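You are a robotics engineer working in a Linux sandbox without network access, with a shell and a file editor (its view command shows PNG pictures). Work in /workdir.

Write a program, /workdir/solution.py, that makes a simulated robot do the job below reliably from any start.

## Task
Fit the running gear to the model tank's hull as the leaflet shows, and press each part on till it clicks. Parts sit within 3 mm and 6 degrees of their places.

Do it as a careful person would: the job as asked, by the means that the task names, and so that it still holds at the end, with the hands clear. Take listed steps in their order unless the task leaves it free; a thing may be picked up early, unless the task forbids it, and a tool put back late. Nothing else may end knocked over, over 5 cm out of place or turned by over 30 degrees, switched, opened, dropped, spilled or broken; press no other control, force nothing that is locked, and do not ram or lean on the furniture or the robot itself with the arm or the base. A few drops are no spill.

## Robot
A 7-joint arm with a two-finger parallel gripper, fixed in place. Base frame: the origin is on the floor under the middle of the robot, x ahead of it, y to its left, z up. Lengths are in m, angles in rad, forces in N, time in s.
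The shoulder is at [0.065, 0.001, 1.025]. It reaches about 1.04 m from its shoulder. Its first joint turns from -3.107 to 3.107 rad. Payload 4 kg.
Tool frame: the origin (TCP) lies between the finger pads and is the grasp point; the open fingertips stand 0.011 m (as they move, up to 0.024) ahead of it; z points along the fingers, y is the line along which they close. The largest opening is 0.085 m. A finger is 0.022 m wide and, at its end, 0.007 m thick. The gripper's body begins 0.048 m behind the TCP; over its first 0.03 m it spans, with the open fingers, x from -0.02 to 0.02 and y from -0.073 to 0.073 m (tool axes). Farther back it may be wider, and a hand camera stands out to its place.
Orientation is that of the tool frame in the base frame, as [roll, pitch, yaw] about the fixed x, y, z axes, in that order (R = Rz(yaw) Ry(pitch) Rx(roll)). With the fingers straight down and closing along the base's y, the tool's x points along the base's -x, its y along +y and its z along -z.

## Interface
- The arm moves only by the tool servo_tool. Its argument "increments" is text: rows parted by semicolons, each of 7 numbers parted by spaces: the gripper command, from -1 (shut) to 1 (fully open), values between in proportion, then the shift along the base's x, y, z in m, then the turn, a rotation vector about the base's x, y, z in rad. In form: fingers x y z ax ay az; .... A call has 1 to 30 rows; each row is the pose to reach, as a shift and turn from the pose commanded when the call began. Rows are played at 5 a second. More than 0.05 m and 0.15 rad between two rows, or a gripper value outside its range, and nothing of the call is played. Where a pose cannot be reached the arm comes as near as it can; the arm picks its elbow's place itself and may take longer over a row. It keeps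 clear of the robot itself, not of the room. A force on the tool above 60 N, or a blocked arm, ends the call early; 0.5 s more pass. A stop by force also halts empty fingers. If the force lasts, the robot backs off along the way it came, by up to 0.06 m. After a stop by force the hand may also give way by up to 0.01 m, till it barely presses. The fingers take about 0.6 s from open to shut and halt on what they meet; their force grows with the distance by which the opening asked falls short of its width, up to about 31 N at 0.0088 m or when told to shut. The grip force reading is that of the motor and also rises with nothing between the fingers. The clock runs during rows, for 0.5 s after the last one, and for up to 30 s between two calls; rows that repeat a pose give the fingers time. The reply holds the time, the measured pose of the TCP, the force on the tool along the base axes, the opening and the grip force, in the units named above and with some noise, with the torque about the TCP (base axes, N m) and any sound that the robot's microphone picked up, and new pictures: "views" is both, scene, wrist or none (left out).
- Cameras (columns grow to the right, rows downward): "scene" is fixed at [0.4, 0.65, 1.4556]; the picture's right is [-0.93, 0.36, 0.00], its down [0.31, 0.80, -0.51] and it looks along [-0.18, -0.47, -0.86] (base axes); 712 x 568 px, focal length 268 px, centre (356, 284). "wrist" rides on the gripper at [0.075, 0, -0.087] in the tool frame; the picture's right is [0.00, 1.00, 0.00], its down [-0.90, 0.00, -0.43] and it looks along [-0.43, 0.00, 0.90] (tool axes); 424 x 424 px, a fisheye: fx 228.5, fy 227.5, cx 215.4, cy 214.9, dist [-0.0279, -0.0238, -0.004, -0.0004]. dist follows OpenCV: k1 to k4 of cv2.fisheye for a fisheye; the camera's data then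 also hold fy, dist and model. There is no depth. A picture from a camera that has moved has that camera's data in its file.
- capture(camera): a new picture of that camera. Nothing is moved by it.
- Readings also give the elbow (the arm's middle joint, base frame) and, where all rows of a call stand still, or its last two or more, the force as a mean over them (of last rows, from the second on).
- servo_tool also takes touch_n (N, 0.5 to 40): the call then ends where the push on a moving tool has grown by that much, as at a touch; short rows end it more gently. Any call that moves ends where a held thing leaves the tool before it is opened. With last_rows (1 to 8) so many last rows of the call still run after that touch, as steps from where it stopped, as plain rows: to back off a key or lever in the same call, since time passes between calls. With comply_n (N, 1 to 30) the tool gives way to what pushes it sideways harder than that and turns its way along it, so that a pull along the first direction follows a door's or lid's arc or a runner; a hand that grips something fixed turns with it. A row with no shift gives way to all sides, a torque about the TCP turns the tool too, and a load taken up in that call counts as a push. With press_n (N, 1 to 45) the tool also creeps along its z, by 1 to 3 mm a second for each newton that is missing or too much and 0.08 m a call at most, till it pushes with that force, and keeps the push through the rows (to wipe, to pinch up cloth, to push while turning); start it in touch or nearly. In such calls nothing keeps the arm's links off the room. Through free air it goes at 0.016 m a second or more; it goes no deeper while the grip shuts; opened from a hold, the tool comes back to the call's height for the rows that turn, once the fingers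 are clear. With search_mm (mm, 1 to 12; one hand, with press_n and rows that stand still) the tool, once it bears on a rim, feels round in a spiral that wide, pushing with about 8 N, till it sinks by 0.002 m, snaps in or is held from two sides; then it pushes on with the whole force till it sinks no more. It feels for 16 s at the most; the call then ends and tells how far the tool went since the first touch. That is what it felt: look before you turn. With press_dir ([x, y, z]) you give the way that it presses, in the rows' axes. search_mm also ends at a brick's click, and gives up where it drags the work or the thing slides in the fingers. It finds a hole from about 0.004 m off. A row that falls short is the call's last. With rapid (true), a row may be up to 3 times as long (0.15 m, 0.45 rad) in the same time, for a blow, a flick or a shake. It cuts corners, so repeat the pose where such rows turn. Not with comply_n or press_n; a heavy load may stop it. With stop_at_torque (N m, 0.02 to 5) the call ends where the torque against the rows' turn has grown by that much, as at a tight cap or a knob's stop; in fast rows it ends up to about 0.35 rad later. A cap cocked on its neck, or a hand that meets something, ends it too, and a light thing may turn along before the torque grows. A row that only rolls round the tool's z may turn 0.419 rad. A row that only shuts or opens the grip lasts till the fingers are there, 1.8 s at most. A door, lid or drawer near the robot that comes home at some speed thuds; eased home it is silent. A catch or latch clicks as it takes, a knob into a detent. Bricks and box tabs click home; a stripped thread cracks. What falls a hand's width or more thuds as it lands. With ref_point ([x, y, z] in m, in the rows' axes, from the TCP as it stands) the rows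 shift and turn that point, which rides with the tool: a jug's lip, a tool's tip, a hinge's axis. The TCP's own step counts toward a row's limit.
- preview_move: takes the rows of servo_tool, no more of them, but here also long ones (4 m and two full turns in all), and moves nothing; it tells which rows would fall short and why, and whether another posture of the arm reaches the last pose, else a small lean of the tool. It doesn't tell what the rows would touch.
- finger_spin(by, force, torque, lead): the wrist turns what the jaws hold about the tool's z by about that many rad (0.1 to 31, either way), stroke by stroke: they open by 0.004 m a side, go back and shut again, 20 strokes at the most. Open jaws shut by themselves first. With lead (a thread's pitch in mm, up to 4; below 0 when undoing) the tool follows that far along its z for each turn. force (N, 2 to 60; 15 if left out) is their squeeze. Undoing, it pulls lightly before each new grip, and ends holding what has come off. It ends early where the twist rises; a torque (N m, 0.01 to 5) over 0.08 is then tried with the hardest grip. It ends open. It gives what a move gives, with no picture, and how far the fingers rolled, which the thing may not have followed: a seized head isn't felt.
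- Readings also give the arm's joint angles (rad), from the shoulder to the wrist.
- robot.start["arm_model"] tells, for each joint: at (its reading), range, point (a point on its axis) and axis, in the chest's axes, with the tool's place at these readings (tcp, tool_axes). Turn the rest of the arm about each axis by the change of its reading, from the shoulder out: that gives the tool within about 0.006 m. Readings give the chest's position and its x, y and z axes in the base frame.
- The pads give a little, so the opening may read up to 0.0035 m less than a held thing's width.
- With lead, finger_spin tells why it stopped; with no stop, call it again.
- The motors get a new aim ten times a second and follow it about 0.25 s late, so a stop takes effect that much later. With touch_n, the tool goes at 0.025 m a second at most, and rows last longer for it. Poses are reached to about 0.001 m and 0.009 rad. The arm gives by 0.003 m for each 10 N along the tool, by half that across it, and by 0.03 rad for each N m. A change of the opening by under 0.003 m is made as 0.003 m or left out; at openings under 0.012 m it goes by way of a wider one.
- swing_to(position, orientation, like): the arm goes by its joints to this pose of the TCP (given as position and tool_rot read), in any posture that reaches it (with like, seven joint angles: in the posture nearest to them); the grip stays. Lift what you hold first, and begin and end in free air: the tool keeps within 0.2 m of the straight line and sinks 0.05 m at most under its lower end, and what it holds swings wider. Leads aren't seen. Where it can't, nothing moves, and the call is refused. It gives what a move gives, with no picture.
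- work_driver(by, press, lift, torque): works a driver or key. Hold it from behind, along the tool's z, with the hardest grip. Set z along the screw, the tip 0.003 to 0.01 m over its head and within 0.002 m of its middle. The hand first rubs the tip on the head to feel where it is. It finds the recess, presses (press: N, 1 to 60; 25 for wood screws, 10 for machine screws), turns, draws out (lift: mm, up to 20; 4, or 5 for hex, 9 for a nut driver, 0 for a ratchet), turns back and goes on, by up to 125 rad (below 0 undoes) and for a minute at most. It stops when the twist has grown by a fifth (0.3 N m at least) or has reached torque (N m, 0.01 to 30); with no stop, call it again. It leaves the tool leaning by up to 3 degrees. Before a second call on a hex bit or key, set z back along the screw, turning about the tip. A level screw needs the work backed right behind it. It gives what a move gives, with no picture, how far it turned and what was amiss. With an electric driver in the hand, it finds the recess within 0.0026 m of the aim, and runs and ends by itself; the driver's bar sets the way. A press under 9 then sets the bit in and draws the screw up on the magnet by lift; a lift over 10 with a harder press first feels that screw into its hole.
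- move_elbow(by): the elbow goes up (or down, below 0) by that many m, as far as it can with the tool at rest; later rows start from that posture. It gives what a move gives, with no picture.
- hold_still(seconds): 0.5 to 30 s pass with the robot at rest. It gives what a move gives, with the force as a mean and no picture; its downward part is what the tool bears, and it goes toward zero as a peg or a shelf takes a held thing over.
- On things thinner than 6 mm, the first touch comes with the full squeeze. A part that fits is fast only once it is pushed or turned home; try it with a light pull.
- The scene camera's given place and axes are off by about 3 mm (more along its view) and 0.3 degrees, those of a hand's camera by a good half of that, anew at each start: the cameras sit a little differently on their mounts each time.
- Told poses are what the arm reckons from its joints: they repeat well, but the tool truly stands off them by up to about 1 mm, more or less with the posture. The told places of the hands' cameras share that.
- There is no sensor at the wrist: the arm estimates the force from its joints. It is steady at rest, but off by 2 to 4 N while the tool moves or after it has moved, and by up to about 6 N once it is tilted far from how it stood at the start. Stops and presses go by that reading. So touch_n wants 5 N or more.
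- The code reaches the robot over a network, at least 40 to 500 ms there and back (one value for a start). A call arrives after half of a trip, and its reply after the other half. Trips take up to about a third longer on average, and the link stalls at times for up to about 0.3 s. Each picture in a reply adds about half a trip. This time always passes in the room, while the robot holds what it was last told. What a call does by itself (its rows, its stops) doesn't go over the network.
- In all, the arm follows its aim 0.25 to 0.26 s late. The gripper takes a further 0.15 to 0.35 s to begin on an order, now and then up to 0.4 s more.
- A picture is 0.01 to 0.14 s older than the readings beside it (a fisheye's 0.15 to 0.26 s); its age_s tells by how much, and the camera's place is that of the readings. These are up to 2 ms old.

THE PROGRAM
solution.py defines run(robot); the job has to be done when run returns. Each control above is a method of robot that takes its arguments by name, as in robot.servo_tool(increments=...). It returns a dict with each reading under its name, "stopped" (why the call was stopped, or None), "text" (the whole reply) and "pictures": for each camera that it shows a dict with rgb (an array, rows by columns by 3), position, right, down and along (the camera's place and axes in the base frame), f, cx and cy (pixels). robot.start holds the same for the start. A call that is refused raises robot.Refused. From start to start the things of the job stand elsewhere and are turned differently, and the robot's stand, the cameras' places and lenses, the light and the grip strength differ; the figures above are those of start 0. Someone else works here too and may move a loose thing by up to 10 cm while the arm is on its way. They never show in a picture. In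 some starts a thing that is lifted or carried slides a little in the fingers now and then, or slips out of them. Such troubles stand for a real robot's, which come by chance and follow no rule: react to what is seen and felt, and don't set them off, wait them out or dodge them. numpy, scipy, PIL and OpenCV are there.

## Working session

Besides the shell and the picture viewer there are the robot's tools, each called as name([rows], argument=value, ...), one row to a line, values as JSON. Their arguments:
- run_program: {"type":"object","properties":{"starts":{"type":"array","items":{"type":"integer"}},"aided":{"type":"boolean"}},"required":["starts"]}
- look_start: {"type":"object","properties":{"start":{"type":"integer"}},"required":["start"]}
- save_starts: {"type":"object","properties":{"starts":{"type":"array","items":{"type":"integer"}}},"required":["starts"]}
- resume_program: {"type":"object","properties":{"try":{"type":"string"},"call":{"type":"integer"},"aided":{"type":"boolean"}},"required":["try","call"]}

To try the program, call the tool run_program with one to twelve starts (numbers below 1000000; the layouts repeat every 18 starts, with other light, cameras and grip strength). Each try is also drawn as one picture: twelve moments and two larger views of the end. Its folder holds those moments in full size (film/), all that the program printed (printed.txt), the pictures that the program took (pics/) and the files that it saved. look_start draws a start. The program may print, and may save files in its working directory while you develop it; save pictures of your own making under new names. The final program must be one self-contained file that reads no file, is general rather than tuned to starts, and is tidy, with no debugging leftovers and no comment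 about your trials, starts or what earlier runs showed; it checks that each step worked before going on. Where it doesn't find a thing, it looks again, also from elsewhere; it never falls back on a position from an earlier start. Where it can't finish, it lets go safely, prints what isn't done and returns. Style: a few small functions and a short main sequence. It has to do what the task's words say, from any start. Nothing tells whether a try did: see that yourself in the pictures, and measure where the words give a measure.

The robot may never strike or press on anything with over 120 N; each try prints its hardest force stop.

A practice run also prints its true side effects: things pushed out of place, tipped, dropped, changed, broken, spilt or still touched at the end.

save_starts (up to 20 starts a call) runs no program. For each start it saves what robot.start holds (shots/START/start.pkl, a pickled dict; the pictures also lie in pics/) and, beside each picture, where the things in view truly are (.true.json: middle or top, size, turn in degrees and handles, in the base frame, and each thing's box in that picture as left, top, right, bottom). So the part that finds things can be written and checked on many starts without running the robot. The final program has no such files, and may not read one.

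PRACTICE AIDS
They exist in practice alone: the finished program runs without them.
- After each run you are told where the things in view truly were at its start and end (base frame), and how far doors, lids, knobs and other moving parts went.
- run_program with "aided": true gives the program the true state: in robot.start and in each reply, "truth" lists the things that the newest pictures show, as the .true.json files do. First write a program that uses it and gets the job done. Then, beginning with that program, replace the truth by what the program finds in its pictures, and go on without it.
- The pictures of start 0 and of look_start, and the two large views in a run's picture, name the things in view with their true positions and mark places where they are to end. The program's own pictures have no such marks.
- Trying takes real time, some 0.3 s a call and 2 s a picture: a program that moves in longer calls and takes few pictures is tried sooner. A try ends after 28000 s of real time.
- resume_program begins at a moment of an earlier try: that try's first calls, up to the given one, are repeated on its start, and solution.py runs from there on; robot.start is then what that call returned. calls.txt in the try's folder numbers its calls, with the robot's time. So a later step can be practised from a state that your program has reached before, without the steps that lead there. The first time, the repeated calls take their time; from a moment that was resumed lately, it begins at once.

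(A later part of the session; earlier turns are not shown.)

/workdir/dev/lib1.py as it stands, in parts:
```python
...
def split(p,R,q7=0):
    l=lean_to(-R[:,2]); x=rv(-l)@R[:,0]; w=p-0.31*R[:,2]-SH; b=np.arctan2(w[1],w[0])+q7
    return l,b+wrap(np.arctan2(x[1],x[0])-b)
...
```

run_program(starts=[96,97,98,99,100,101,102,103,104,105,106,107], aided=false)

```text
start 96: the program ran to its end; ended at 663 s after 320 calls; force stops 0; side effects: none; picture: runs/024_start96/film.png
truly, at the start (base frame, m): inner road wheel middle [0.299, 0.61, 0.763], turned -45.0 degrees; outer road wheel middle [0.64, 0.312, 0.759], turned -154.0 degrees; inner road wheel middle [0.251, 0.67, 0.763], turned -45.0 degrees; outer road wheel middle [0.536, 0.158, 0.759], turned -62.0 degrees; inner road wheel middle [0.243, 0.554, 0.763], turned -45.0 degrees; outer road wheel middle [0.593, 0.21, 0.763], turned 141.0 degrees; inner road wheel middle [0.194, 0.613, 0.763], turned -45.0 degrees; outer road wheel middle [0.687, 0.223, 0.759], turned 123.0 degrees; idler wheel middle [0.463, 0.243, 0.757], turned 99.0 degrees; final drive housing middle [0.109, 0.572, 0.761], turned -121.0 degrees; drive sprocket middle [0.215, 0.412, 0.761], turned 40.0 degrees; sprocket hub cover middle [0.315, 0.436, 0.757], turned 32.0 degrees; tank hull middle [0.439, 0.439, 0.809], turned -45.0 degrees; tank project board middle [0.407, 0.407, 0.752], turned -45.0 degrees
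truly, at the end (base frame, m): inner road wheel middle [0.385, 0.454, 0.852], turned -55.0 degrees; outer road wheel middle [0.365, 0.474, 0.868], turned -174.0 degrees; inner road wheel middle [0.345, 0.494, 0.852], turned -44.0 degrees; outer road wheel middle [0.405, 0.434, 0.868], turned -51.0 degrees; inner road wheel middle [0.425, 0.415, 0.852], turned -45.0 degrees; outer road wheel middle [0.484, 0.355, 0.868], turned 133.0 degrees; inner road wheel middle [0.464, 0.375, 0.852], turned -47.0 degrees; outer road wheel middle [0.444, 0.395, 0.868], turned -156.0 degrees; idler wheel middle [0.34, 0.544, 0.856], turned 84.0 degrees; final drive housing middle [0.539, 0.351, 0.849], turned -46.0 degrees; drive sprocket middle [0.543, 0.347, 0.86], turned 20.0 degrees; sprocket hub cover middle [0.543, 0.347, 0.87], turned 21.0 degrees; tank hull middle [0.439, 0.439, 0.809], turned -45.0 degrees; tank project board middle [0.407, 0.407, 0.752], turned -45.0 degrees; tank leaflet middle [0.536, 0.721, 0.873], turned -30.0 degrees
truly, parts that move: brown carton left bottom flap turns from 90 (shut) to 0 (open) degrees: 0 at the start, 0 to 0 on the way, 0 at the end; brown carton left wall turns from 90 (shut) to 0 (open) degrees: 2 at the start, 2 to 2 on the way, 2 at the end; brown carton front bottom flap turns from 90 (shut) to 0 (open) degrees: 0 at the start, 0 to 0 on the way, 0 at the end; brown carton left top flap turns from 90 (shut) to 0 (open) degrees: 0 at the start, 0 to 0 on the way, 0 at the end
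outer road wheel: it has slipped out

start 97: the program ran to its end; ended at 718 s after 364 calls; force stops 0; side effects: none; picture: runs/024_start97/film.png
truly, at the start (base frame, m): inner road wheel middle [0.264, 0.575, 0.763], turned -45.0 degrees; outer road wheel middle [0.608, 0.315, 0.759], turned 108.0 degrees; inner road wheel middle [0.216, 0.634, 0.763], turned -45.0 degrees; outer road wheel middle [0.544, 0.117, 0.759], turned 26.0 degrees; inner road wheel middle [0.207, 0.518, 0.763], turned -45.0 degrees; outer road wheel middle [0.458, 0.156, 0.759], turned 108.0 degrees; inner road wheel middle [0.159, 0.578, 0.763], turned -45.0 degrees; outer road wheel middle [0.347, 0.177, 0.755], turned -135.0 degrees; idler wheel middle [0.146, 0.428, 0.757], turned -151.0 degrees; final drive housing middle [0.288, 0.241, 0.757], turned -65.0 degrees; drive sprocket middle [0.193, 0.342, 0.759], turned 43.0 degrees; sprocket hub cover middle [0.25, 0.387, 0.757], turned -86.0 degrees; tank hull middle [0.404, 0.404, 0.809], turned -45.0 degrees; tank project board middle [0.371, 0.371, 0.752], turned -45.0 degrees
truly, at the end (base frame, m): inner road wheel middle [0.35, 0.419, 0.852], turned -55.0 degrees; outer road wheel middle [0.33, 0.439, 0.868], turned 118.0 degrees; inner road wheel middle [0.31, 0.458, 0.852], turned -50.0 degrees; outer road wheel middle [0.369, 0.399, 0.868], turned 35.0 degrees; inner road wheel middle [0.389, 0.379, 0.852], turned -105.0 degrees; outer road wheel middle [0.409, 0.359, 0.868], turned 123.0 degrees; inner road wheel middle [0.429, 0.34, 0.852], turned -55.0 degrees; outer road wheel middle [0.449, 0.32, 0.868], turned -121.0 degrees; idler wheel middle [0.305, 0.509, 0.856], turned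 -160.0 degrees; final drive housing middle [0.504, 0.316, 0.849], turned -45.0 degrees; drive sprocket middle [0.507, 0.312, 0.86], turned 20.0 degrees; sprocket hub cover middle [0.507, 0.312, 0.87], turned -126.0 degrees; tank hull middle [0.404, 0.404, 0.809], turned -45.0 degrees; tank project board middle [0.371, 0.371, 0.752], turned -45.0 degrees; tank leaflet middle [0.632, 0.565, 0.873], turned -32.0 degrees
truly, parts that move: brown carton left bottom flap turns from 90 (shut) to 0 (open) degrees: 0 at the start, 0 to 0 on the way, 0 at the end

start 98: the program ran to its end; ended at 562 s after 281 calls; force stops 0; side effects: none; picture: runs/024_start98/film.png
truly, at the start (base frame, m): inner road wheel middle [0.493, 0.22, 0.763], turned -90.0 degrees; outer road wheel middle [0.493, -0.22, 0.766], turned -90.0 degrees; inner road wheel middle [0.501, 0.296, 0.763], turned -90.0 degrees; outer road wheel middle [0.552, -0.301, 0.759], turned -155.0 degrees; inner road wheel middle [0.413, 0.22, 0.763], turned -90.0 degrees; outer road wheel middle [0.323, -0.104, 0.759], turned 116.0 degrees; inner road wheel middle [0.421, 0.296, 0.763], turned -90.0 degrees; outer road wheel middle [0.397, -0.28, 0.763], turned -109.0 degrees; idler wheel middle [0.296, 0.138, 0.757], turned -151.0 degrees; final drive housing middle [0.315, 0.057, 0.761], turned 89.0 degrees; drive sprocket middle [0.291, -0.173, 0.761], turned 103.0 degrees; sprocket hub cover middle [0.327, -0.273, 0.757], turned -146.0 degrees; tank hull middle [0.471, 0.0, 0.809], turned -90.0 degrees; tank project board middle [0.425, 0.0, 0.752], turned -90.0 degrees; tank leaflet middle [0.774, -0.117, 0.873], turned -69.0 degrees
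truly, at the end (base frame, m): inner road wheel middle [0.443, 0.049, 0.852], turned -100.0 degrees; outer road wheel middle [0.443, -0.035, 0.868], turned -75.0 degrees; inner road wheel middle [0.443, 0.105, 0.852], turned -100.0 degrees; outer road wheel middle [0.443, 0.077, 0.868], turned -145.0 degrees; inner road wheel middle [0.443, -0.007, 0.852], turned -150.0 degrees; outer road wheel middle [0.443, 0.021, 0.868], turned 122.0 degrees; inner road wheel middle [0.443, -0.063, 0.852], turned -100.0 degrees; outer road wheel middle [0.443, -0.091, 0.868], turned -129.0 degrees; idler wheel middle [0.475, 0.144, 0.856], turned -160.0 degrees; final drive housing middle [0.479, -0.133, 0.849], turned -89.0 degrees; drive sprocket middle [0.479, -0.138, 0.86], turned 113.0 degrees; sprocket hub cover middle [0.479, -0.138, 0.87], turned -126.0 degrees; tank hull middle [0.471, 0.0, 0.809], turned -90.0 degrees; tank project board middle [0.425, 0.0, 0.752], turned -90.0 degrees; tank leaflet middle [0.774, -0.117, 0.873], turned -69.0 degrees
truly, parts that move: brown carton left bottom flap turns from 90 (shut) to 0 (open) degrees: 0 at the start, 0 to 0 on the way, 0 at the end; brown carton front bottom flap turns from 90 (shut) to 0 (open) degrees: 0 at the start, 0 to 0 on the way, 0 at the end; brown carton left wall turns from 90 (shut) to 0 (open) degrees: 2 at the start, 2 to 2 on the way, 2 at the end; brown carton left top flap turns from 90 (shut) to 0 (open) degrees: 0 at the start, 0 to 0 on the way, 0 at the end

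start 99: the program ran to its end; ended at 616 s after 297 calls; force stops 0; side effects: none; picture: runs/024_start99/film.png
truly, at the start (base frame, m): inner road wheel middle [0.493, 0.32, 0.763], turned -90.0 degrees; outer road wheel middle [0.502, -0.094, 0.763], turned -178.0 degrees; inner road wheel middle [0.501, 0.396, 0.763], turned -90.0 degrees; outer road wheel middle [0.391, -0.214, 0.759], turned 55.0 degrees; inner road wheel middle [0.413, 0.32, 0.763], turned -90.0 degrees; outer road wheel middle [0.371, -0.129, 0.759], turned 144.0 degrees; inner road wheel middle [0.421, 0.396, 0.763], turned -90.0 degrees; outer road wheel middle [0.297, -0.089, 0.759], turned -31.0 degrees; idler wheel middle [0.316, 0.201, 0.757], turned -22.0 degrees; final drive housing middle [0.274, 0.29, 0.757], turned 171.0 degrees; drive sprocket middle [0.278, 0.011, 0.758], turned 117.0 degrees; sprocket hub cover middle [0.376, 0.143, 0.757], turned -104.0 degrees; tank hull middle [0.471, 0.1, 0.809], turned -90.0 degrees; tank leaflet middle [0.723, 0.211, 0.873], turned -99.0 degrees; tank project board middle [0.425, 0.1, 0.752], turned -90.0 degrees
truly, at the end (base frame, m): inner road wheel middle [0.443, 0.149, 0.852], turned -100.0 degrees; outer road wheel middle [0.443, 0.177, 0.868], turned 172.0 degrees; inner road wheel middle [0.443, 0.205, 0.852], turned -110.0 degrees; outer road wheel middle [0.443, 0.065, 0.868], turned 65.0 degrees; inner road wheel middle [0.443, 0.093, 0.852], turned -155.0 degrees; outer road wheel middle [0.443, 0.009, 0.868], turned 169.0 degrees; inner road wheel middle [0.443, 0.037, 0.852], turned -110.0 degrees; outer road wheel middle [0.443, 0.121, 0.868], turned -36.0 degrees; idler wheel middle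 [0.475, 0.244, 0.856], turned -32.0 degrees; final drive housing middle [0.479, -0.033, 0.849], turned -88.0 degrees; drive sprocket middle [0.479, -0.038, 0.86], turned 89.0 degrees; sprocket hub cover middle [0.479, -0.038, 0.87], turned -175.0 degrees; tank hull middle [0.471, 0.1, 0.809], turned -90.0 degrees; tank project board middle [0.425, 0.1, 0.752], turned -90.0 degrees; tank leaflet middle [0.723, 0.211, 0.873], turned -99.0 degrees

start 100: the program ran to its end; ended at 848 s after 367 calls; force stops 0; side effects: none; picture: runs/024_start100/film.png
truly, at the start (base frame, m): inner road wheel middle [0.228, 0.681, 0.763], turned -45.0 degrees; outer road wheel middle [0.598, 0.426, 0.756], turned 7.0 degrees; inner road wheel middle [0.18, 0.74, 0.763], turned -45.0 degrees; outer road wheel middle [0.563, 0.28, 0.763], turned -69.0 degrees; inner road wheel middle [0.172, 0.624, 0.763], turned -45.0 degrees; outer road wheel middle [0.393, 0.272, 0.759], turned -42.0 degrees; inner road wheel middle [0.124, 0.684, 0.763], turned -45.0 degrees; outer road wheel middle [0.687, 0.348, 0.754], turned -61.0 degrees; idler wheel middle [0.111, 0.513, 0.757], turned -62.0 degrees; final drive housing middle [0.087, 0.591, 0.761], turned -58.0 degrees; drive sprocket middle [0.268, 0.392, 0.761], turned 27.0 degrees; sprocket hub cover middle [0.464, 0.341, 0.757], turned 80.0 degrees; tank hull middle [0.368, 0.51, 0.809], turned -45.0 degrees; tank project board middle [0.336, 0.477, 0.752], turned -45.0 degrees
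truly, at the end (base frame, m): inner road wheel middle [0.314, 0.525, 0.852], turned -55.0 degrees; outer road wheel middle [0.334, 0.505, 0.868], turned 18.0 degrees; inner road wheel middle [0.275, 0.565, 0.852], turned -136.0 degrees; outer road wheel middle [0.374, 0.466, 0.868], turned -114.0 degrees; inner road wheel middle [0.354, 0.485, 0.852], turned -102.0 degrees; outer road wheel middle [0.294, 0.545, 0.868], turned -23.0 degrees; inner road wheel middle [0.393, 0.446, 0.852], turned -55.0 degrees; outer road wheel middle [0.413, 0.426, 0.868], turned -101.0 degrees; idler wheel middle [0.27, 0.615, 0.856], turned -76.0 degrees; drive sprocket middle [0.472, 0.418, 0.86], turned 12.0 degrees; sprocket hub cover middle [0.472, 0.418, 0.87], turned 80.0 degrees; tank hull middle [0.369, 0.51, 0.809], turned -45.0 degrees; tank project board middle [0.336, 0.477, 0.752], turned -45.0 degrees; tank leaflet middle [0.609, 0.679, 0.873], turned -35.0 degrees
truly, parts that move: brown carton left top flap turns from 90 (shut) to 0 (open) degrees: 0 at the start, 0 to 0 on the way, 0 at the end; brown carton left wall turns from 90 (shut) to 0 (open) degrees: 2 at the start, 2 to 2 on the way, 2 at the end
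outer road wheel: it has moved

start 101: the program ran to its end; ended at 662 s after 307 calls; force stops 0; side effects: none; picture: runs/024_start101/film.png
truly, at the start (base frame, m): inner road wheel middle [0.61, -0.158, 0.763], turned -135.0 degrees; outer road wheel middle [0.311, -0.499, 0.759], turned 57.0 degrees; inner road wheel middle [0.67, -0.11, 0.763], turned -135.0 degrees; outer road wheel middle [0.265, -0.431, 0.759], turned -62.0 degrees; inner road wheel middle [0.554, -0.101, 0.763], turned -135.0 degrees; outer road wheel middle [0.264, -0.612, 0.754], turned 143.0 degrees; inner road wheel middle [0.613, -0.053, 0.763], turned -135.0 degrees; outer road wheel middle [0.116, -0.465, 0.754], turned -156.0 degrees; idler wheel middle [0.501, 0.008, 0.757], turned 74.0 degrees; final drive housing middle [0.158, -0.399, 0.761], turned 109.0 degrees; drive sprocket middle [0.315, -0.275, 0.761], turned -7.0 degrees; sprocket hub cover middle [0.179, -0.233, 0.75], turned 75.0 degrees; tank hull middle [0.439, -0.298, 0.809], turned -135.0 degrees; tank project board middle [0.407, -0.265, 0.752], turned -135.0 degrees
truly, at the end (base frame, m): inner road wheel middle [0.454, -0.244, 0.852], turned -145.0 degrees; outer road wheel middle [0.474, -0.224, 0.868], turned 42.0 degrees; inner road wheel middle [0.494, -0.204, 0.852], turned -145.0 degrees; outer road wheel middle [0.434, -0.263, 0.868], turned -22.0 degrees; inner road wheel middle [0.414, -0.283, 0.852], turned 169.0 degrees; outer road wheel middle [0.355, -0.343, 0.868], turned 161.0 degrees; inner road wheel middle [0.375, -0.323, 0.852], turned -144.0 degrees; outer road wheel middle [0.395, -0.303, 0.868], turned -141.0 degrees; idler wheel middle [0.544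, -0.199, 0.856], turned 54.0 degrees; final drive housing middle [0.351, -0.398, 0.849], turned -135.0 degrees; drive sprocket middle [0.347, -0.401, 0.86], turned -37.0 degrees; sprocket hub cover middle [0.347, -0.401, 0.87], turned 62.0 degrees; tank hull middle [0.439, -0.298, 0.809], turned -135.0 degrees; tank project board middle [0.407, -0.265, 0.752], turned -135.0 degrees; tank leaflet middle [0.732, -0.416, 0.873], turned -141.0 degrees
truly, parts that move: brown carton left bottom flap turns from 90 (shut) to 0 (open) degrees: 0 at the start, 0 to 0 on the way, 0 at the end; brown carton left wall turns from 90 (shut) to 0 (open) degrees: 2 at the start, 2 to 2 on the way, 2 at the end; brown carton left top flap turns from 90 (shut) to 0 (open) degrees: 0 at the start, 0 to 0 on the way, 0 at the end

start 102: the program ran to its end; ended at 568 s after 291 calls; force stops 0; side effects: none; picture: runs/024_start102/film.png
truly, at the start (base frame, m): inner road wheel middle [0.543, 0.22, 0.763], turned -90.0 degrees; outer road wheel middle [0.641, -0.233, 0.748], turned 83.0 degrees; inner road wheel middle [0.551, 0.296, 0.763], turned -90.0 degrees; outer road wheel middle [0.421, -0.15, 0.759], turned 103.0 degrees; inner road wheel middle [0.463, 0.22, 0.763], turned -90.0 degrees; outer road wheel middle [0.315, -0.059, 0.754], turned -112.0 degrees; inner road wheel middle [0.471, 0.296, 0.763], turned -90.0 degrees; outer road wheel middle [0.467, -0.347, 0.754], turned 31.0 degrees; idler wheel middle [0.338, 0.115, 0.757], turned 28.0 degrees; final drive housing middle [0.358, 0.25, 0.761], turned 127.0 degrees; drive sprocket middle [0.392, -0.237, 0.761], turned -3.0 degrees; sprocket hub cover middle [0.49, -0.204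, 0.757], turned 150.0 degrees; tank hull middle [0.521, 0.0, 0.809], turned -90.0 degrees; tank project board middle [0.475, 0.0, 0.752], turned -90.0 degrees
truly, at the end (base frame, m): inner road wheel middle [0.493, 0.049, 0.852], turned -100.0 degrees; outer road wheel middle [0.493, 0.021, 0.868], turned 157.0 degrees; inner road wheel middle [0.493, 0.105, 0.852], turned -90.0 degrees; outer road wheel middle [0.493, 0.077, 0.868], turned -152.0 degrees; inner road wheel middle [0.493, -0.007, 0.852], turned -150.0 degrees; outer road wheel middle [0.493, -0.091, 0.868], turned -107.0 degrees; inner road wheel middle [0.493, -0.063, 0.852], turned -101.0 degrees; outer road wheel middle [0.493, -0.035, 0.868], turned 62.0 degrees; idler wheel middle [0.525, 0.144, 0.856], turned 28.0 degrees; final drive housing middle [0.529, -0.133, 0.849], turned -90.0 degrees; drive sprocket middle [0.529, -0.138, 0.86], turned 8.0 degrees; sprocket hub cover middle [0.529, -0.138, 0.87], turned 131.0 degrees; tank hull middle [0.521, 0.0, 0.809], turned -90.0 degrees; tank project board middle [0.475, 0.0, 0.752], turned -90.0 degrees; tank leaflet middle [0.812, 0.07, 0.873], turned -97.0 degrees
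truly, parts that move: brown carton left top flap turns from 90 (shut) to 0 (open) degrees: 0 at the start, 0 to 0 on the way, 0 at the end; brown carton left bottom flap turns from 90 (shut) to 0 (open) degrees: 0 at the start, 0 to 0 on the way, 0 at the end; brown carton left wall turns from 90 (shut) to 0 (open) degrees: 2 at the start, 2 to 2 on the way, 2 at the end; brown carton front bottom flap turns from 90 (shut) to 0 (open) degrees: 0 at the start, 0 to 0 on the way, 0 at the end

start 103: the program ran to its end; ended at 648 s after 306 calls; force stops 0; side effects: none; picture: runs/024_start103/film.png
truly, at the start (base frame, m): inner road wheel middle [0.228, 0.61, 0.763], turned -45.0 degrees; outer road wheel middle [0.514, 0.451, 0.754], turned 113.0 degrees; inner road wheel middle [0.18, 0.67, 0.763], turned -45.0 degrees; outer road wheel middle [0.622, 0.235, 0.759], turned 128.0 degrees; inner road wheel middle [0.172, 0.554, 0.763], turned -45.0 degrees; outer road wheel middle [0.28, 0.327, 0.759], turned -18.0 degrees; inner road wheel middle [0.124, 0.613, 0.763], turned -45.0 degrees; outer road wheel middle [0.358, 0.191, 0.759], turned -90.0 degrees; idler wheel middle [0.076, 0.459, 0.754], turned -140.0 degrees; final drive housing middle [0.155, 0.369, 0.756], turned 108.0 degrees; drive sprocket middle [0.472, 0.163, 0.761], turned 118.0 degrees; sprocket hub cover middle [0.52, 0.282, 0.757], turned 35.0 degrees; tank hull middle [0.368, 0.439, 0.809], turned -45.0 degrees; tank project board middle [0.336, 0.407, 0.752], turned -45.0 degrees
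truly, at the end (base frame, m): inner road wheel middle [0.314, 0.454, 0.852], turned -55.0 degrees; outer road wheel middle [0.413, 0.355, 0.868], turned 65.0 degrees; inner road wheel middle [0.275, 0.494, 0.852], turned -55.0 degrees; outer road wheel middle [0.294, 0.474, 0.868], turned 138.0 degrees; inner road wheel middle [0.354, 0.415, 0.852], turned -105.0 degrees; outer road wheel middle [0.334, 0.434, 0.868], turned -3.0 degrees; inner road wheel middle [0.393, 0.375, 0.852], turned -55.0 degrees; outer road wheel middle [0.374, 0.395, 0.868], turned -65.0 degrees; idler wheel middle [0.27, 0.544, 0.856], turned -133.0 degrees; final drive housing middle [0.468, 0.351, 0.849], turned -46.0 degrees; drive sprocket middle [0.472, 0.347, 0.86], turned 133.0 degrees; sprocket hub cover middle [0.472, 0.347, 0.87], turned 85.0 degrees; tank hull middle [0.369, 0.439, 0.809], turned -45.0 degrees; tank project board middle [0.336, 0.407, 0.752], turned -45.0 degrees; tank leaflet middle [0.525, 0.676, 0.873], turned -43.0 degrees
truly, parts that move: brown carton left top flap turns from 90 (shut) to 0 (open) degrees: 0 at the start, 0 to 0 on the way, 0 at the end
idler wheel: it has slipped out

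start 104: the program ran to its end; ended at 519 s after 295 calls; force stops 0; side effects: none; picture: runs/024_start104/film.png
truly, at the start (base frame, m): inner road wheel middle [0.122, 0.646, 0.763], turned -45.0 degrees; outer road wheel middle [0.403, 0.488, 0.755], turned 156.0 degrees; inner road wheel middle [0.074, 0.705, 0.763], turned -45.0 degrees; outer road wheel middle [0.515, 0.299, 0.763], turned 105.0 degrees; inner road wheel middle [0.066, 0.589, 0.763], turned -45.0 degrees; outer road wheel middle [0.372, 0.15, 0.759], turned -25.0 degrees; inner road wheel middle [0.018, 0.648, 0.763], turned -45.0 degrees; outer road wheel middle [0.332, 0.231, 0.759], turned 20.0 degrees; idler wheel middle [0.04, 0.487, 0.757], turned -2.0 degrees; final drive housing middle [0.108, 0.377, 0.761], turned -68.0 degrees; drive sprocket middle [0.225, 0.23, 0.756], turned -133.0 degrees; sprocket hub cover middle [0.051, 0.406, 0.746], turned -140.0 degrees; tank hull middle [0.262, 0.474, 0.809], turned -45.0 degrees; tank project board middle [0.23, 0.442, 0.752], turned -45.0 degrees
truly, at the end (base frame, m): inner road wheel middle [0.208, 0.49, 0.852], turned -60.0 degrees; outer road wheel middle [0.307, 0.391, 0.868], turned 97.0 degrees; inner road wheel middle [0.168, 0.529, 0.852], turned 50.0 degrees; outer road wheel middle [0.188, 0.509, 0.868], turned 179.0 degrees; inner road wheel middle [0.248, 0.45, 0.852], turned -55.0 degrees; outer road wheel middle [0.228, 0.47, 0.868], turned -35.0 degrees; inner road wheel middle [0.287, 0.41, 0.852], turned -55.0 degrees; outer road wheel middle [0.267, 0.43, 0.868], turned -1.0 degrees; idler wheel middle [0.163, 0.579, 0.856], turned -17.0 degrees; final drive housing middle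 [0.362, 0.387, 0.849], turned -44.0 degrees; drive sprocket middle [0.366, 0.383, 0.86], turned -150.0 degrees; sprocket hub cover middle [0.366, 0.383, 0.87], turned 125.0 degrees; tank hull middle [0.262, 0.475, 0.809], turned -45.0 degrees; tank project board middle [0.23, 0.442, 0.752], turned -45.0 degrees; tank leaflet middle [0.399, 0.741, 0.873], turned -56.0 degrees
truly, parts that move: brown carton left wall turns from 90 (shut) to 0 (open) degrees: 2 at the start, 2 to 2 on the way, 2 at the end; brown carton left top flap turns from 90 (shut) to 0 (open) degrees: 0 at the start, 0 to 0 on the way, 0 at the end; brown carton left bottom flap turns from 90 (shut) to 0 (open) degrees: 0 at the start, 0 to 0 on the way, 0 at the end; brown carton front bottom flap turns from 90 (shut) to 0 (open) degrees: 0 at the start, 0 to 0 on the way, 0 at the end

start 105: the program ran to its end; ended at 697 s after 308 calls; force stops 0; side effects: none; picture: runs/024_start105/film.png
truly, at the start (base frame, m): inner road wheel middle [0.264, 0.646, 0.763], turned -45.0 degrees; outer road wheel middle [0.598, 0.368, 0.759], turned -108.0 degrees; inner road wheel middle [0.216, 0.705, 0.763], turned -45.0 degrees; outer road wheel middle [0.664, 0.243, 0.754], turned 53.0 degrees; inner road wheel middle [0.207, 0.589, 0.763], turned -45.0 degrees; outer road wheel middle [0.381, 0.24, 0.759], turned 19.0 degrees; inner road wheel middle [0.159, 0.648, 0.763], turned -45.0 degrees; outer road wheel middle [0.594, 0.176, 0.755], turned 145.0 degrees; idler wheel middle [0.347, 0.35, 0.765], turned 1.0 degrees; final drive housing middle [0.117, 0.548, 0.761], turned -58.0 degrees; drive sprocket middle [0.471, 0.175, 0.761], turned -162.0 degrees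; sprocket hub cover middle [0.485, 0.286, 0.757], turned 63.0 degrees; tank hull middle [0.404, 0.474, 0.809], turned -45.0 degrees; tank project board middle [0.371, 0.442, 0.752], turned -45.0 degrees
truly, at the end (base frame, m): inner road wheel middle [0.349, 0.489, 0.852], turned -55.0 degrees; outer road wheel middle [0.33, 0.509, 0.868], turned -153.0 degrees; inner road wheel middle [0.31, 0.529, 0.852], turned -125.0 degrees; outer road wheel middle [0.409, 0.43, 0.868], turned 71.0 degrees; inner road wheel middle [0.389, 0.45, 0.852], turned -110.0 degrees; outer road wheel middle [0.369, 0.47, 0.868], turned 44.0 degrees; inner road wheel middle [0.429, 0.41, 0.852], turned -48.0 degrees; outer road wheel middle [0.448, 0.391, 0.868], turned 163.0 degrees; idler wheel middle [0.305, 0.579, 0.856], turned -29.0 degrees; final drive housing middle [0.503, 0.386, 0.849], turned -45.0 degrees; drive sprocket middle [0.507, 0.383, 0.86], turned -161.0 degrees; sprocket hub cover middle [0.507, 0.383, 0.87], turned 61.0 degrees; tank hull middle [0.404, 0.475, 0.809], turned -45.0 degrees; tank project board middle [0.371, 0.442, 0.752], turned -45.0 degrees; tank leaflet middle [0.585, 0.706, 0.873], turned -27.0 degrees
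truly, parts that move: brown carton left top flap turns from 90 (shut) to 0 (open) degrees: 0 at the start, 0 to 0 on the way, 0 at the end; brown carton left wall turns from 90 (shut) to 0 (open) degrees: 2 at the start, 2 to 2 on the way, 2 at the end; brown carton left bottom flap turns from 90 (shut) to 0 (open) degrees: 0 at the start, 0 to 0 on the way, 0 at the end; brown carton front bottom flap turns from 90 (shut) to 0 (open) degrees: 0 at the start, 0 to 0 on the way, 0 at the end
final drive housing: it has moved

start 106: the program ran to its end; ended at 528 s after 276 calls; force stops 0; side effects: none; picture: runs/024_start106/film.png
truly, at the start (base frame, m): inner road wheel middle [0.593, 0.22, 0.763], turned -90.0 degrees; outer road wheel middle [0.685, -0.128, 0.754], turned -17.0 degrees; inner road wheel middle [0.601, 0.296, 0.763], turned -90.0 degrees; outer road wheel middle [0.402, -0.247, 0.759], turned -66.0 degrees; inner road wheel middle [0.513, 0.22, 0.763], turned -90.0 degrees; outer road wheel middle [0.448, -0.078, 0.759], turned -127.0 degrees; inner road wheel middle [0.521, 0.296, 0.763], turned -90.0 degrees; outer road wheel middle [0.551, -0.224, 0.759], turned 98.0 degrees; idler wheel middle [0.45, 0.337, 0.754], turned 93.0 degrees; final drive housing middle [0.434, 0.213, 0.761], turned -82.0 degrees; drive sprocket middle [0.403, 0.107, 0.761], turned 175.0 degrees; sprocket hub cover middle [0.399, -0.187, 0.757], turned 43.0 degrees; tank hull middle [0.571, 0.0, 0.809], turned -90.0 degrees; tank project board middle [0.525, 0.0, 0.752], turned -90.0 degrees
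truly, at the end (base frame, m): inner road wheel middle [0.543, 0.049, 0.852], turned -100.0 degrees; outer road wheel middle [0.543, -0.091, 0.868], turned -77.0 degrees; inner road wheel middle [0.543, 0.105, 0.852], turned -90.0 degrees; outer road wheel middle [0.543, 0.077, 0.868], turned -51.0 degrees; inner road wheel middle [0.543, -0.007, 0.852], turned -155.0 degrees; outer road wheel middle [0.543, 0.021, 0.868], turned -172.0 degrees; inner road wheel middle [0.543, -0.063, 0.852], turned -100.0 degrees; outer road wheel middle [0.543, -0.035, 0.868], turned 143.0 degrees; idler wheel middle [0.575, 0.144, 0.856], turned 113.0 degrees; final drive housing middle [0.579, -0.133, 0.849], turned -90.0 degrees; drive sprocket middle [0.579, -0.138, 0.86], turned 150.0 degrees; sprocket hub cover middle [0.579, -0.138, 0.87], turned 40.0 degrees; tank hull middle [0.571, 0.0, 0.809], turned -90.0 degrees; tank project board middle [0.525, 0.0, 0.752], turned -90.0 degrees; tank leaflet middle [0.877, -0.015, 0.873], turned -89.0 degrees

start 107: the program ran to its end; ended at 557 s after 277 calls; force stops 0; side effects: none; picture: runs/024_start107/film.png
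truly, at the start (base frame, m): inner road wheel middle [0.228, 0.54, 0.763], turned -45.0 degrees; outer road wheel middle [0.58, 0.286, 0.759], turned 15.0 degrees; inner road wheel middle [0.18, 0.599, 0.763], turned -45.0 degrees; outer road wheel middle [0.587, 0.109, 0.756], turned 134.0 degrees; inner road wheel middle [0.172, 0.483, 0.763], turned -45.0 degrees; outer road wheel middle [0.286, 0.21, 0.759], turned -45.0 degrees; inner road wheel middle [0.124, 0.542, 0.763], turned -45.0 degrees; outer road wheel middle [0.415, 0.148, 0.759], turned 67.0 degrees; idler wheel middle [0.18, 0.409, 0.757], turned -55.0 degrees; final drive housing middle [0.25, 0.278, 0.761], turned -35.0 degrees; drive sprocket middle [0.491, 0.064, 0.761], turned 133.0 degrees; sprocket hub cover middle [0.105, 0.386, 0.757], turned 67.0 degrees; tank hull middle [0.368, 0.368, 0.809], turned -45.0 degrees; tank project board middle [0.336, 0.336, 0.752], turned -45.0 degrees; tank leaflet middle [0.549, 0.601, 0.873], turned -39.0 degrees
truly, at the end (base frame, m): inner road wheel middle [0.314, 0.383, 0.852], turned -55.0 degrees; outer road wheel middle [0.294, 0.403, 0.868], turned 29.0 degrees; inner road wheel middle [0.275, 0.423, 0.852], turned -49.0 degrees; outer road wheel middle [0.413, 0.284, 0.868], turned 154.0 degrees; inner road wheel middle [0.354, 0.344, 0.852], turned -101.0 degrees; outer road wheel middle [0.334, 0.364, 0.868], turned -15.0 degrees; inner road wheel middle [0.393, 0.304, 0.852], turned -54.0 degrees; outer road wheel middle [0.374, 0.324, 0.868], turned 82.0 degrees; idler wheel middle [0.27, 0.473, 0.856], turned -56.0 degrees; final drive housing middle [0.468, 0.28, 0.849], turned -44.0 degrees; drive sprocket middle [0.472,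 0.277, 0.86], turned 144.0 degrees; sprocket hub cover middle [0.472, 0.277, 0.87], turned 57.0 degrees; tank hull middle [0.369, 0.369, 0.809], turned -45.0 degrees; tank project board middle [0.336, 0.336, 0.752], turned -45.0 degrees; tank leaflet middle [0.549, 0.601, 0.873], turned -39.0 degrees
truly, parts that move: brown carton left wall turns from 90 (shut) to 0 (open) degrees: 2 at the start, 2 to 2 on the way, 2 at the end; brown carton left top flap turns from 90 (shut) to 0 (open) degrees: 0 at the start, 0 to 0 on the way, 0 at the end; brown carton left bottom flap turns from 90 (shut) to 0 (open) degrees: 0 at the start, 0 to 0 on the way, 0 at the end
```

```bash
cd /workdir; ls runs/024_start96 runs/024_start96/film | head -40; for s in $(seq 96 107); do echo "$s: clicks $(grep -c snap runs/024_start$s/calls.txt) | $(tr '\n' ';' < runs/024_start$s/printed.txt)"; done; head -5 runs/024_start96/calls.txt | cut -c1-250; cmp dev/main.py solution.py && echo same
```

```text
runs/024_start96:
calls.txt
film
film.png
pics
printed.txt
solution.py

runs/024_start96/film:
00_0s.png
01_28s.png
02_64s.png
03_101s.png
04_128s.png
05_162s.png
06_209s.png
07_261s.png
08_324s.png
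09_454s.png
10_563s.png
11_663s.png
96: clicks 0 | outer road wheel: it has slipped out;
97: clicks 0 | 
98: clicks 0 | 
99: clicks 0 | 
100: clicks 0 | outer road wheel: it has moved;
101: clicks 0 | 
102: clicks 0 | 
103: clicks 0 | idler wheel: it has slipped out;
104: clicks 0 | 
105: clicks 0 | final drive housing: it has moved;
106: clicks 0 | 
107: clicks 0 | 
1 6.2 s swing_to
2 7.4 s servo_tool
3 11.2 s servo_tool
4 12.5 s servo_tool
5 14.5 s servo_tool
same
```

View /workdir/runs/024_start96/film.png

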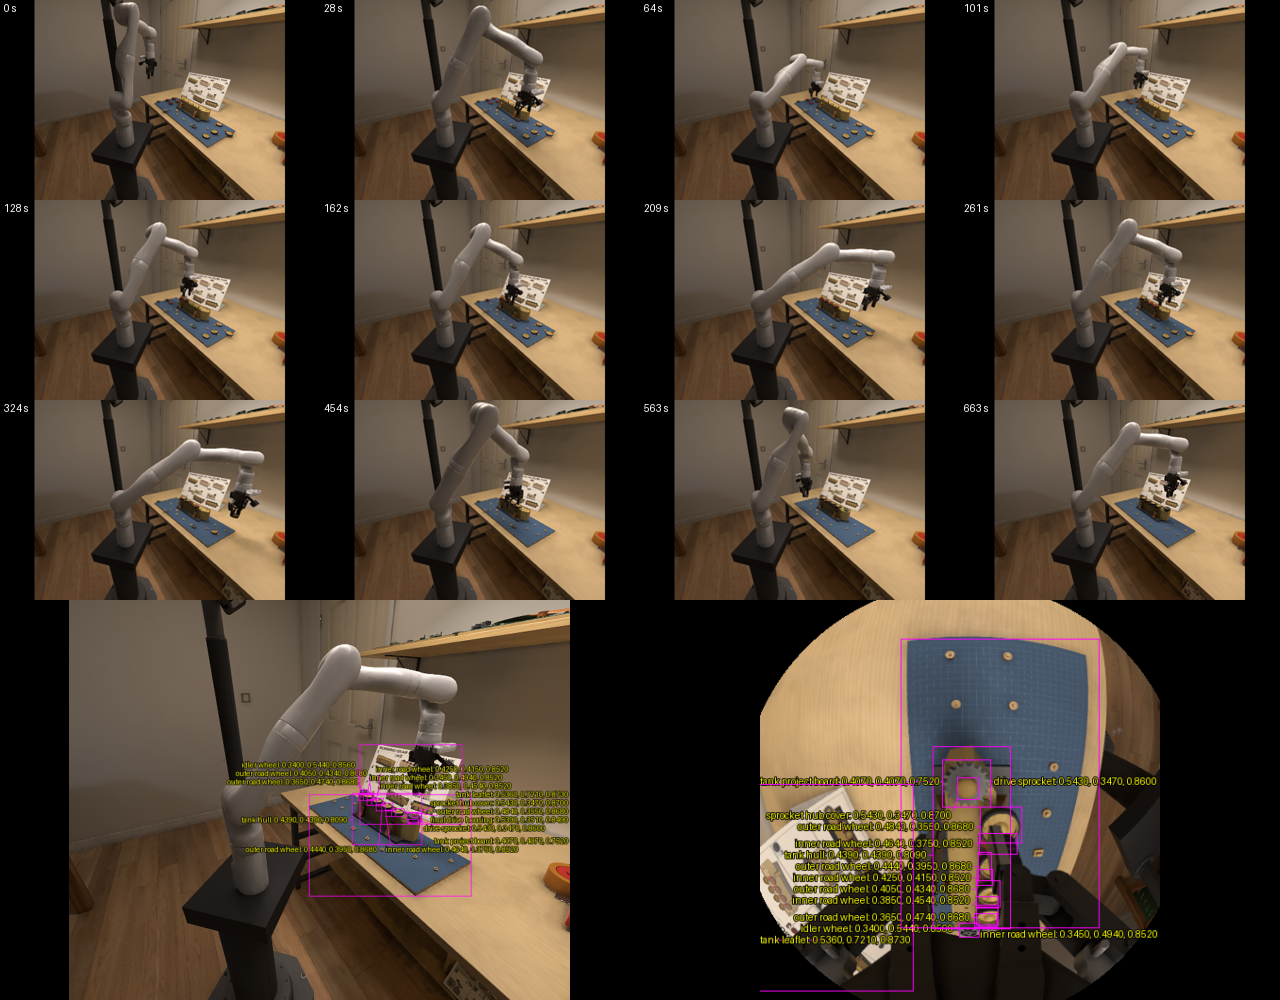

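View /workdir/runs/024_start103/film.png

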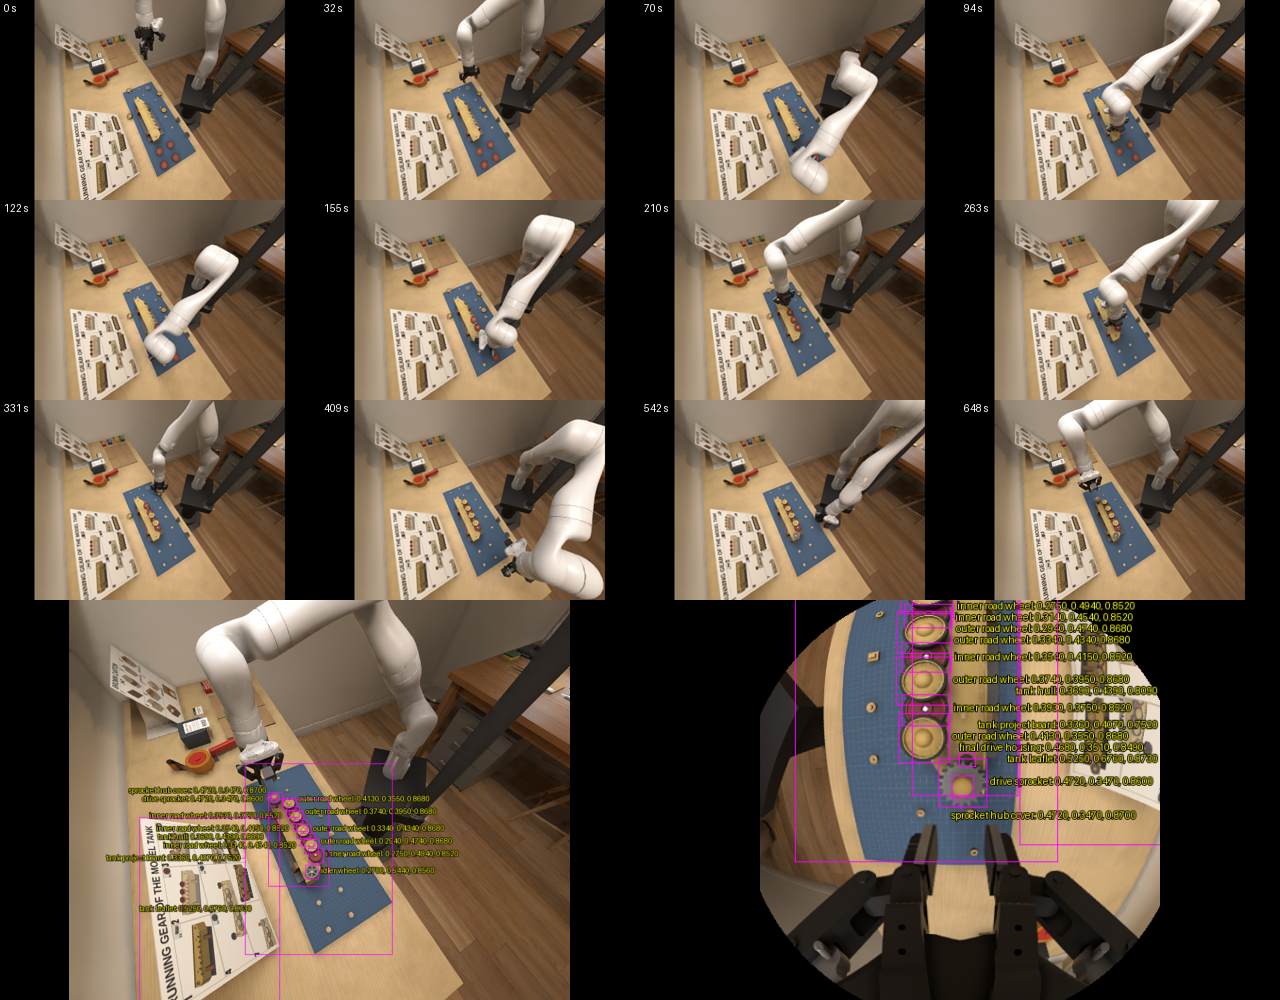

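View /workdir/runs/024_start100/film.png

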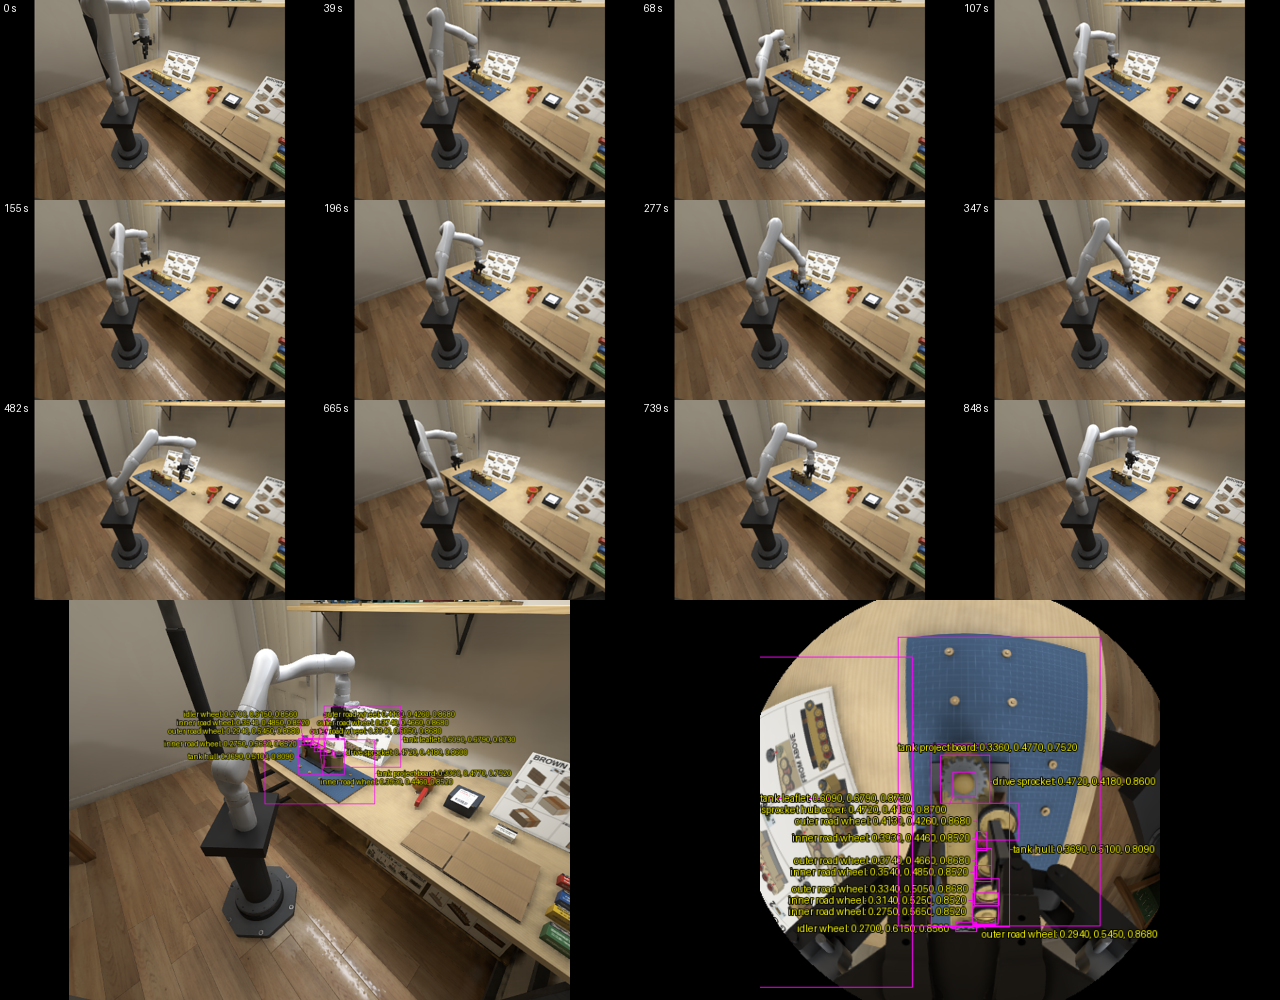

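```bash
cd /workdir && cat > dev/endcheck.py <<'E'
import sys, numpy as np
# line: start  hull x y yaw | x y z of every part (mm)
SE=np.array([*[(x,-28,852) for x in (-105,-49,7,63)],*[(x,-28,868) for x in (-77,-21,35,91)],(-144.3,4,856),(132.7,7.8,849),(138,7.8,860),(138,7.8,870)])
for line in sys.stdin:
    v=list(map(float,line.split())); s,hx,hy,yaw=v[:4]; P=np.array(v[4:]).reshape(-1,3)
    a=np.radians(yaw); R=np.array([[np.cos(a),-np.sin(a),0],[np.sin(a),np.cos(a),0],[0,0,1]])
    L=(P-(hx,hy,0))@R; D=np.linalg.norm(L[:,None]-SE,axis=2)
    print(int(s),'parts',len(P),'distinct seats',len(set(D.argmin(1))),'worst mm %.1f'%D.min(1).max())
E
python dev/endcheck.py <<'E'
96 439 439 -45 385 454 852 365 474 868 345 494 852 405 434 868 425 415 852 484 355 868 464 375 852 444 395 868 340 544 856 539 351 849 543 347 860 543 347 870
97 404 404 -45 350 419 852 330 439 868 310 458 852 369 399 868 389 379 852 409 359 868 429 340 852 449 320 868 305 509 856 504 316 849 507 312 860 507 312 870
98 471 0 -90 443 49 852 443 -35 868 443 105 852 443 77 868 443 -7 852 443 21 868 443 -63 852 443 -91 868 475 144 856 479 -133 849 479 -138 860 479 -138 870
99 471 100 -90 443 149 852 443 177 868 443 205 852 443 65 868 443 93 852 443 9 868 443 37 852 443 121 868 475 244 856 479 -33 849 479 -38 860 479 -38 870
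100 369 510 -45 314 525 852 334 505 868 275 565 852 374 466 868 354 485 852 294 545 868 393 446 852 413 426 868 270 615 856 472 418 860 472 418 870
101 439 -298 -135 454 -244 852 474 -224 868 494 -204 852 434 -263 868 414 -283 852 355 -343 868 375 -323 852 395 -303 868 544 -199 856 351 -398 849 347 -401 860 347 -401 870
102 521 0 -90 493 49 852 493 21 868 493 105 852 493 77 868 493 -7 852 493 -91 868 493 -63 852 493 -35 868 525 144 856 529 -133 849 529 -138 860 529 -138 870
103 369 439 -45 314 454 852 413 355 868 275 494 852 294 474 868 354 415 852 334 434 868 393 375 852 374 395 868 270 544 856 468 351 849 472 347 860 472 347 870
104 262 475 -45 208 490 852 307 391 868 168 529 852 188 509 868 248 450 852 228 470 868 287 410 852 267 430 868 163 579 856 362 387 849 366 383 860 366 383 870
105 404 475 -45 349 489 852 330 509 868 310 529 852 409 430 868 389 450 852 369 470 868 429 410 852 448 391 868 305 579 856 503 386 849 507 383 860 507 383 870
106 571 0 -90 543 49 852 543 -91 868 543 105 852 543 77 868 543 -7 852 543 21 868 543 -63 852 543 -35 868 575 144 856 579 -133 849 579 -138 860 579 -138 870
107 369 369 -45 314 383 852 294 403 868 275 423 852 413 284 868 354 344 852 334 364 868 393 304 852 374 324 868 270 473 856 468 280 849 472 277 860 472 277 870
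E
```

```text
96 parts 12 distinct seats 12 worst mm 1.1
97 parts 12 distinct seats 12 worst mm 0.7
98 parts 12 distinct seats 12 worst mm 0.4
99 parts 12 distinct seats 12 worst mm 0.4
100 parts 11 distinct seats 11 worst mm 0.8
101 parts 12 distinct seats 12 worst mm 0.7
102 parts 12 distinct seats 12 worst mm 0.4
103 parts 12 distinct seats 12 worst mm 0.8
104 parts 12 distinct seats 12 worst mm 0.9
105 parts 12 distinct seats 12 worst mm 1.0
106 parts 12 distinct seats 12 worst mm 0.4
107 parts 12 distinct seats 12 worst mm 1.0
```

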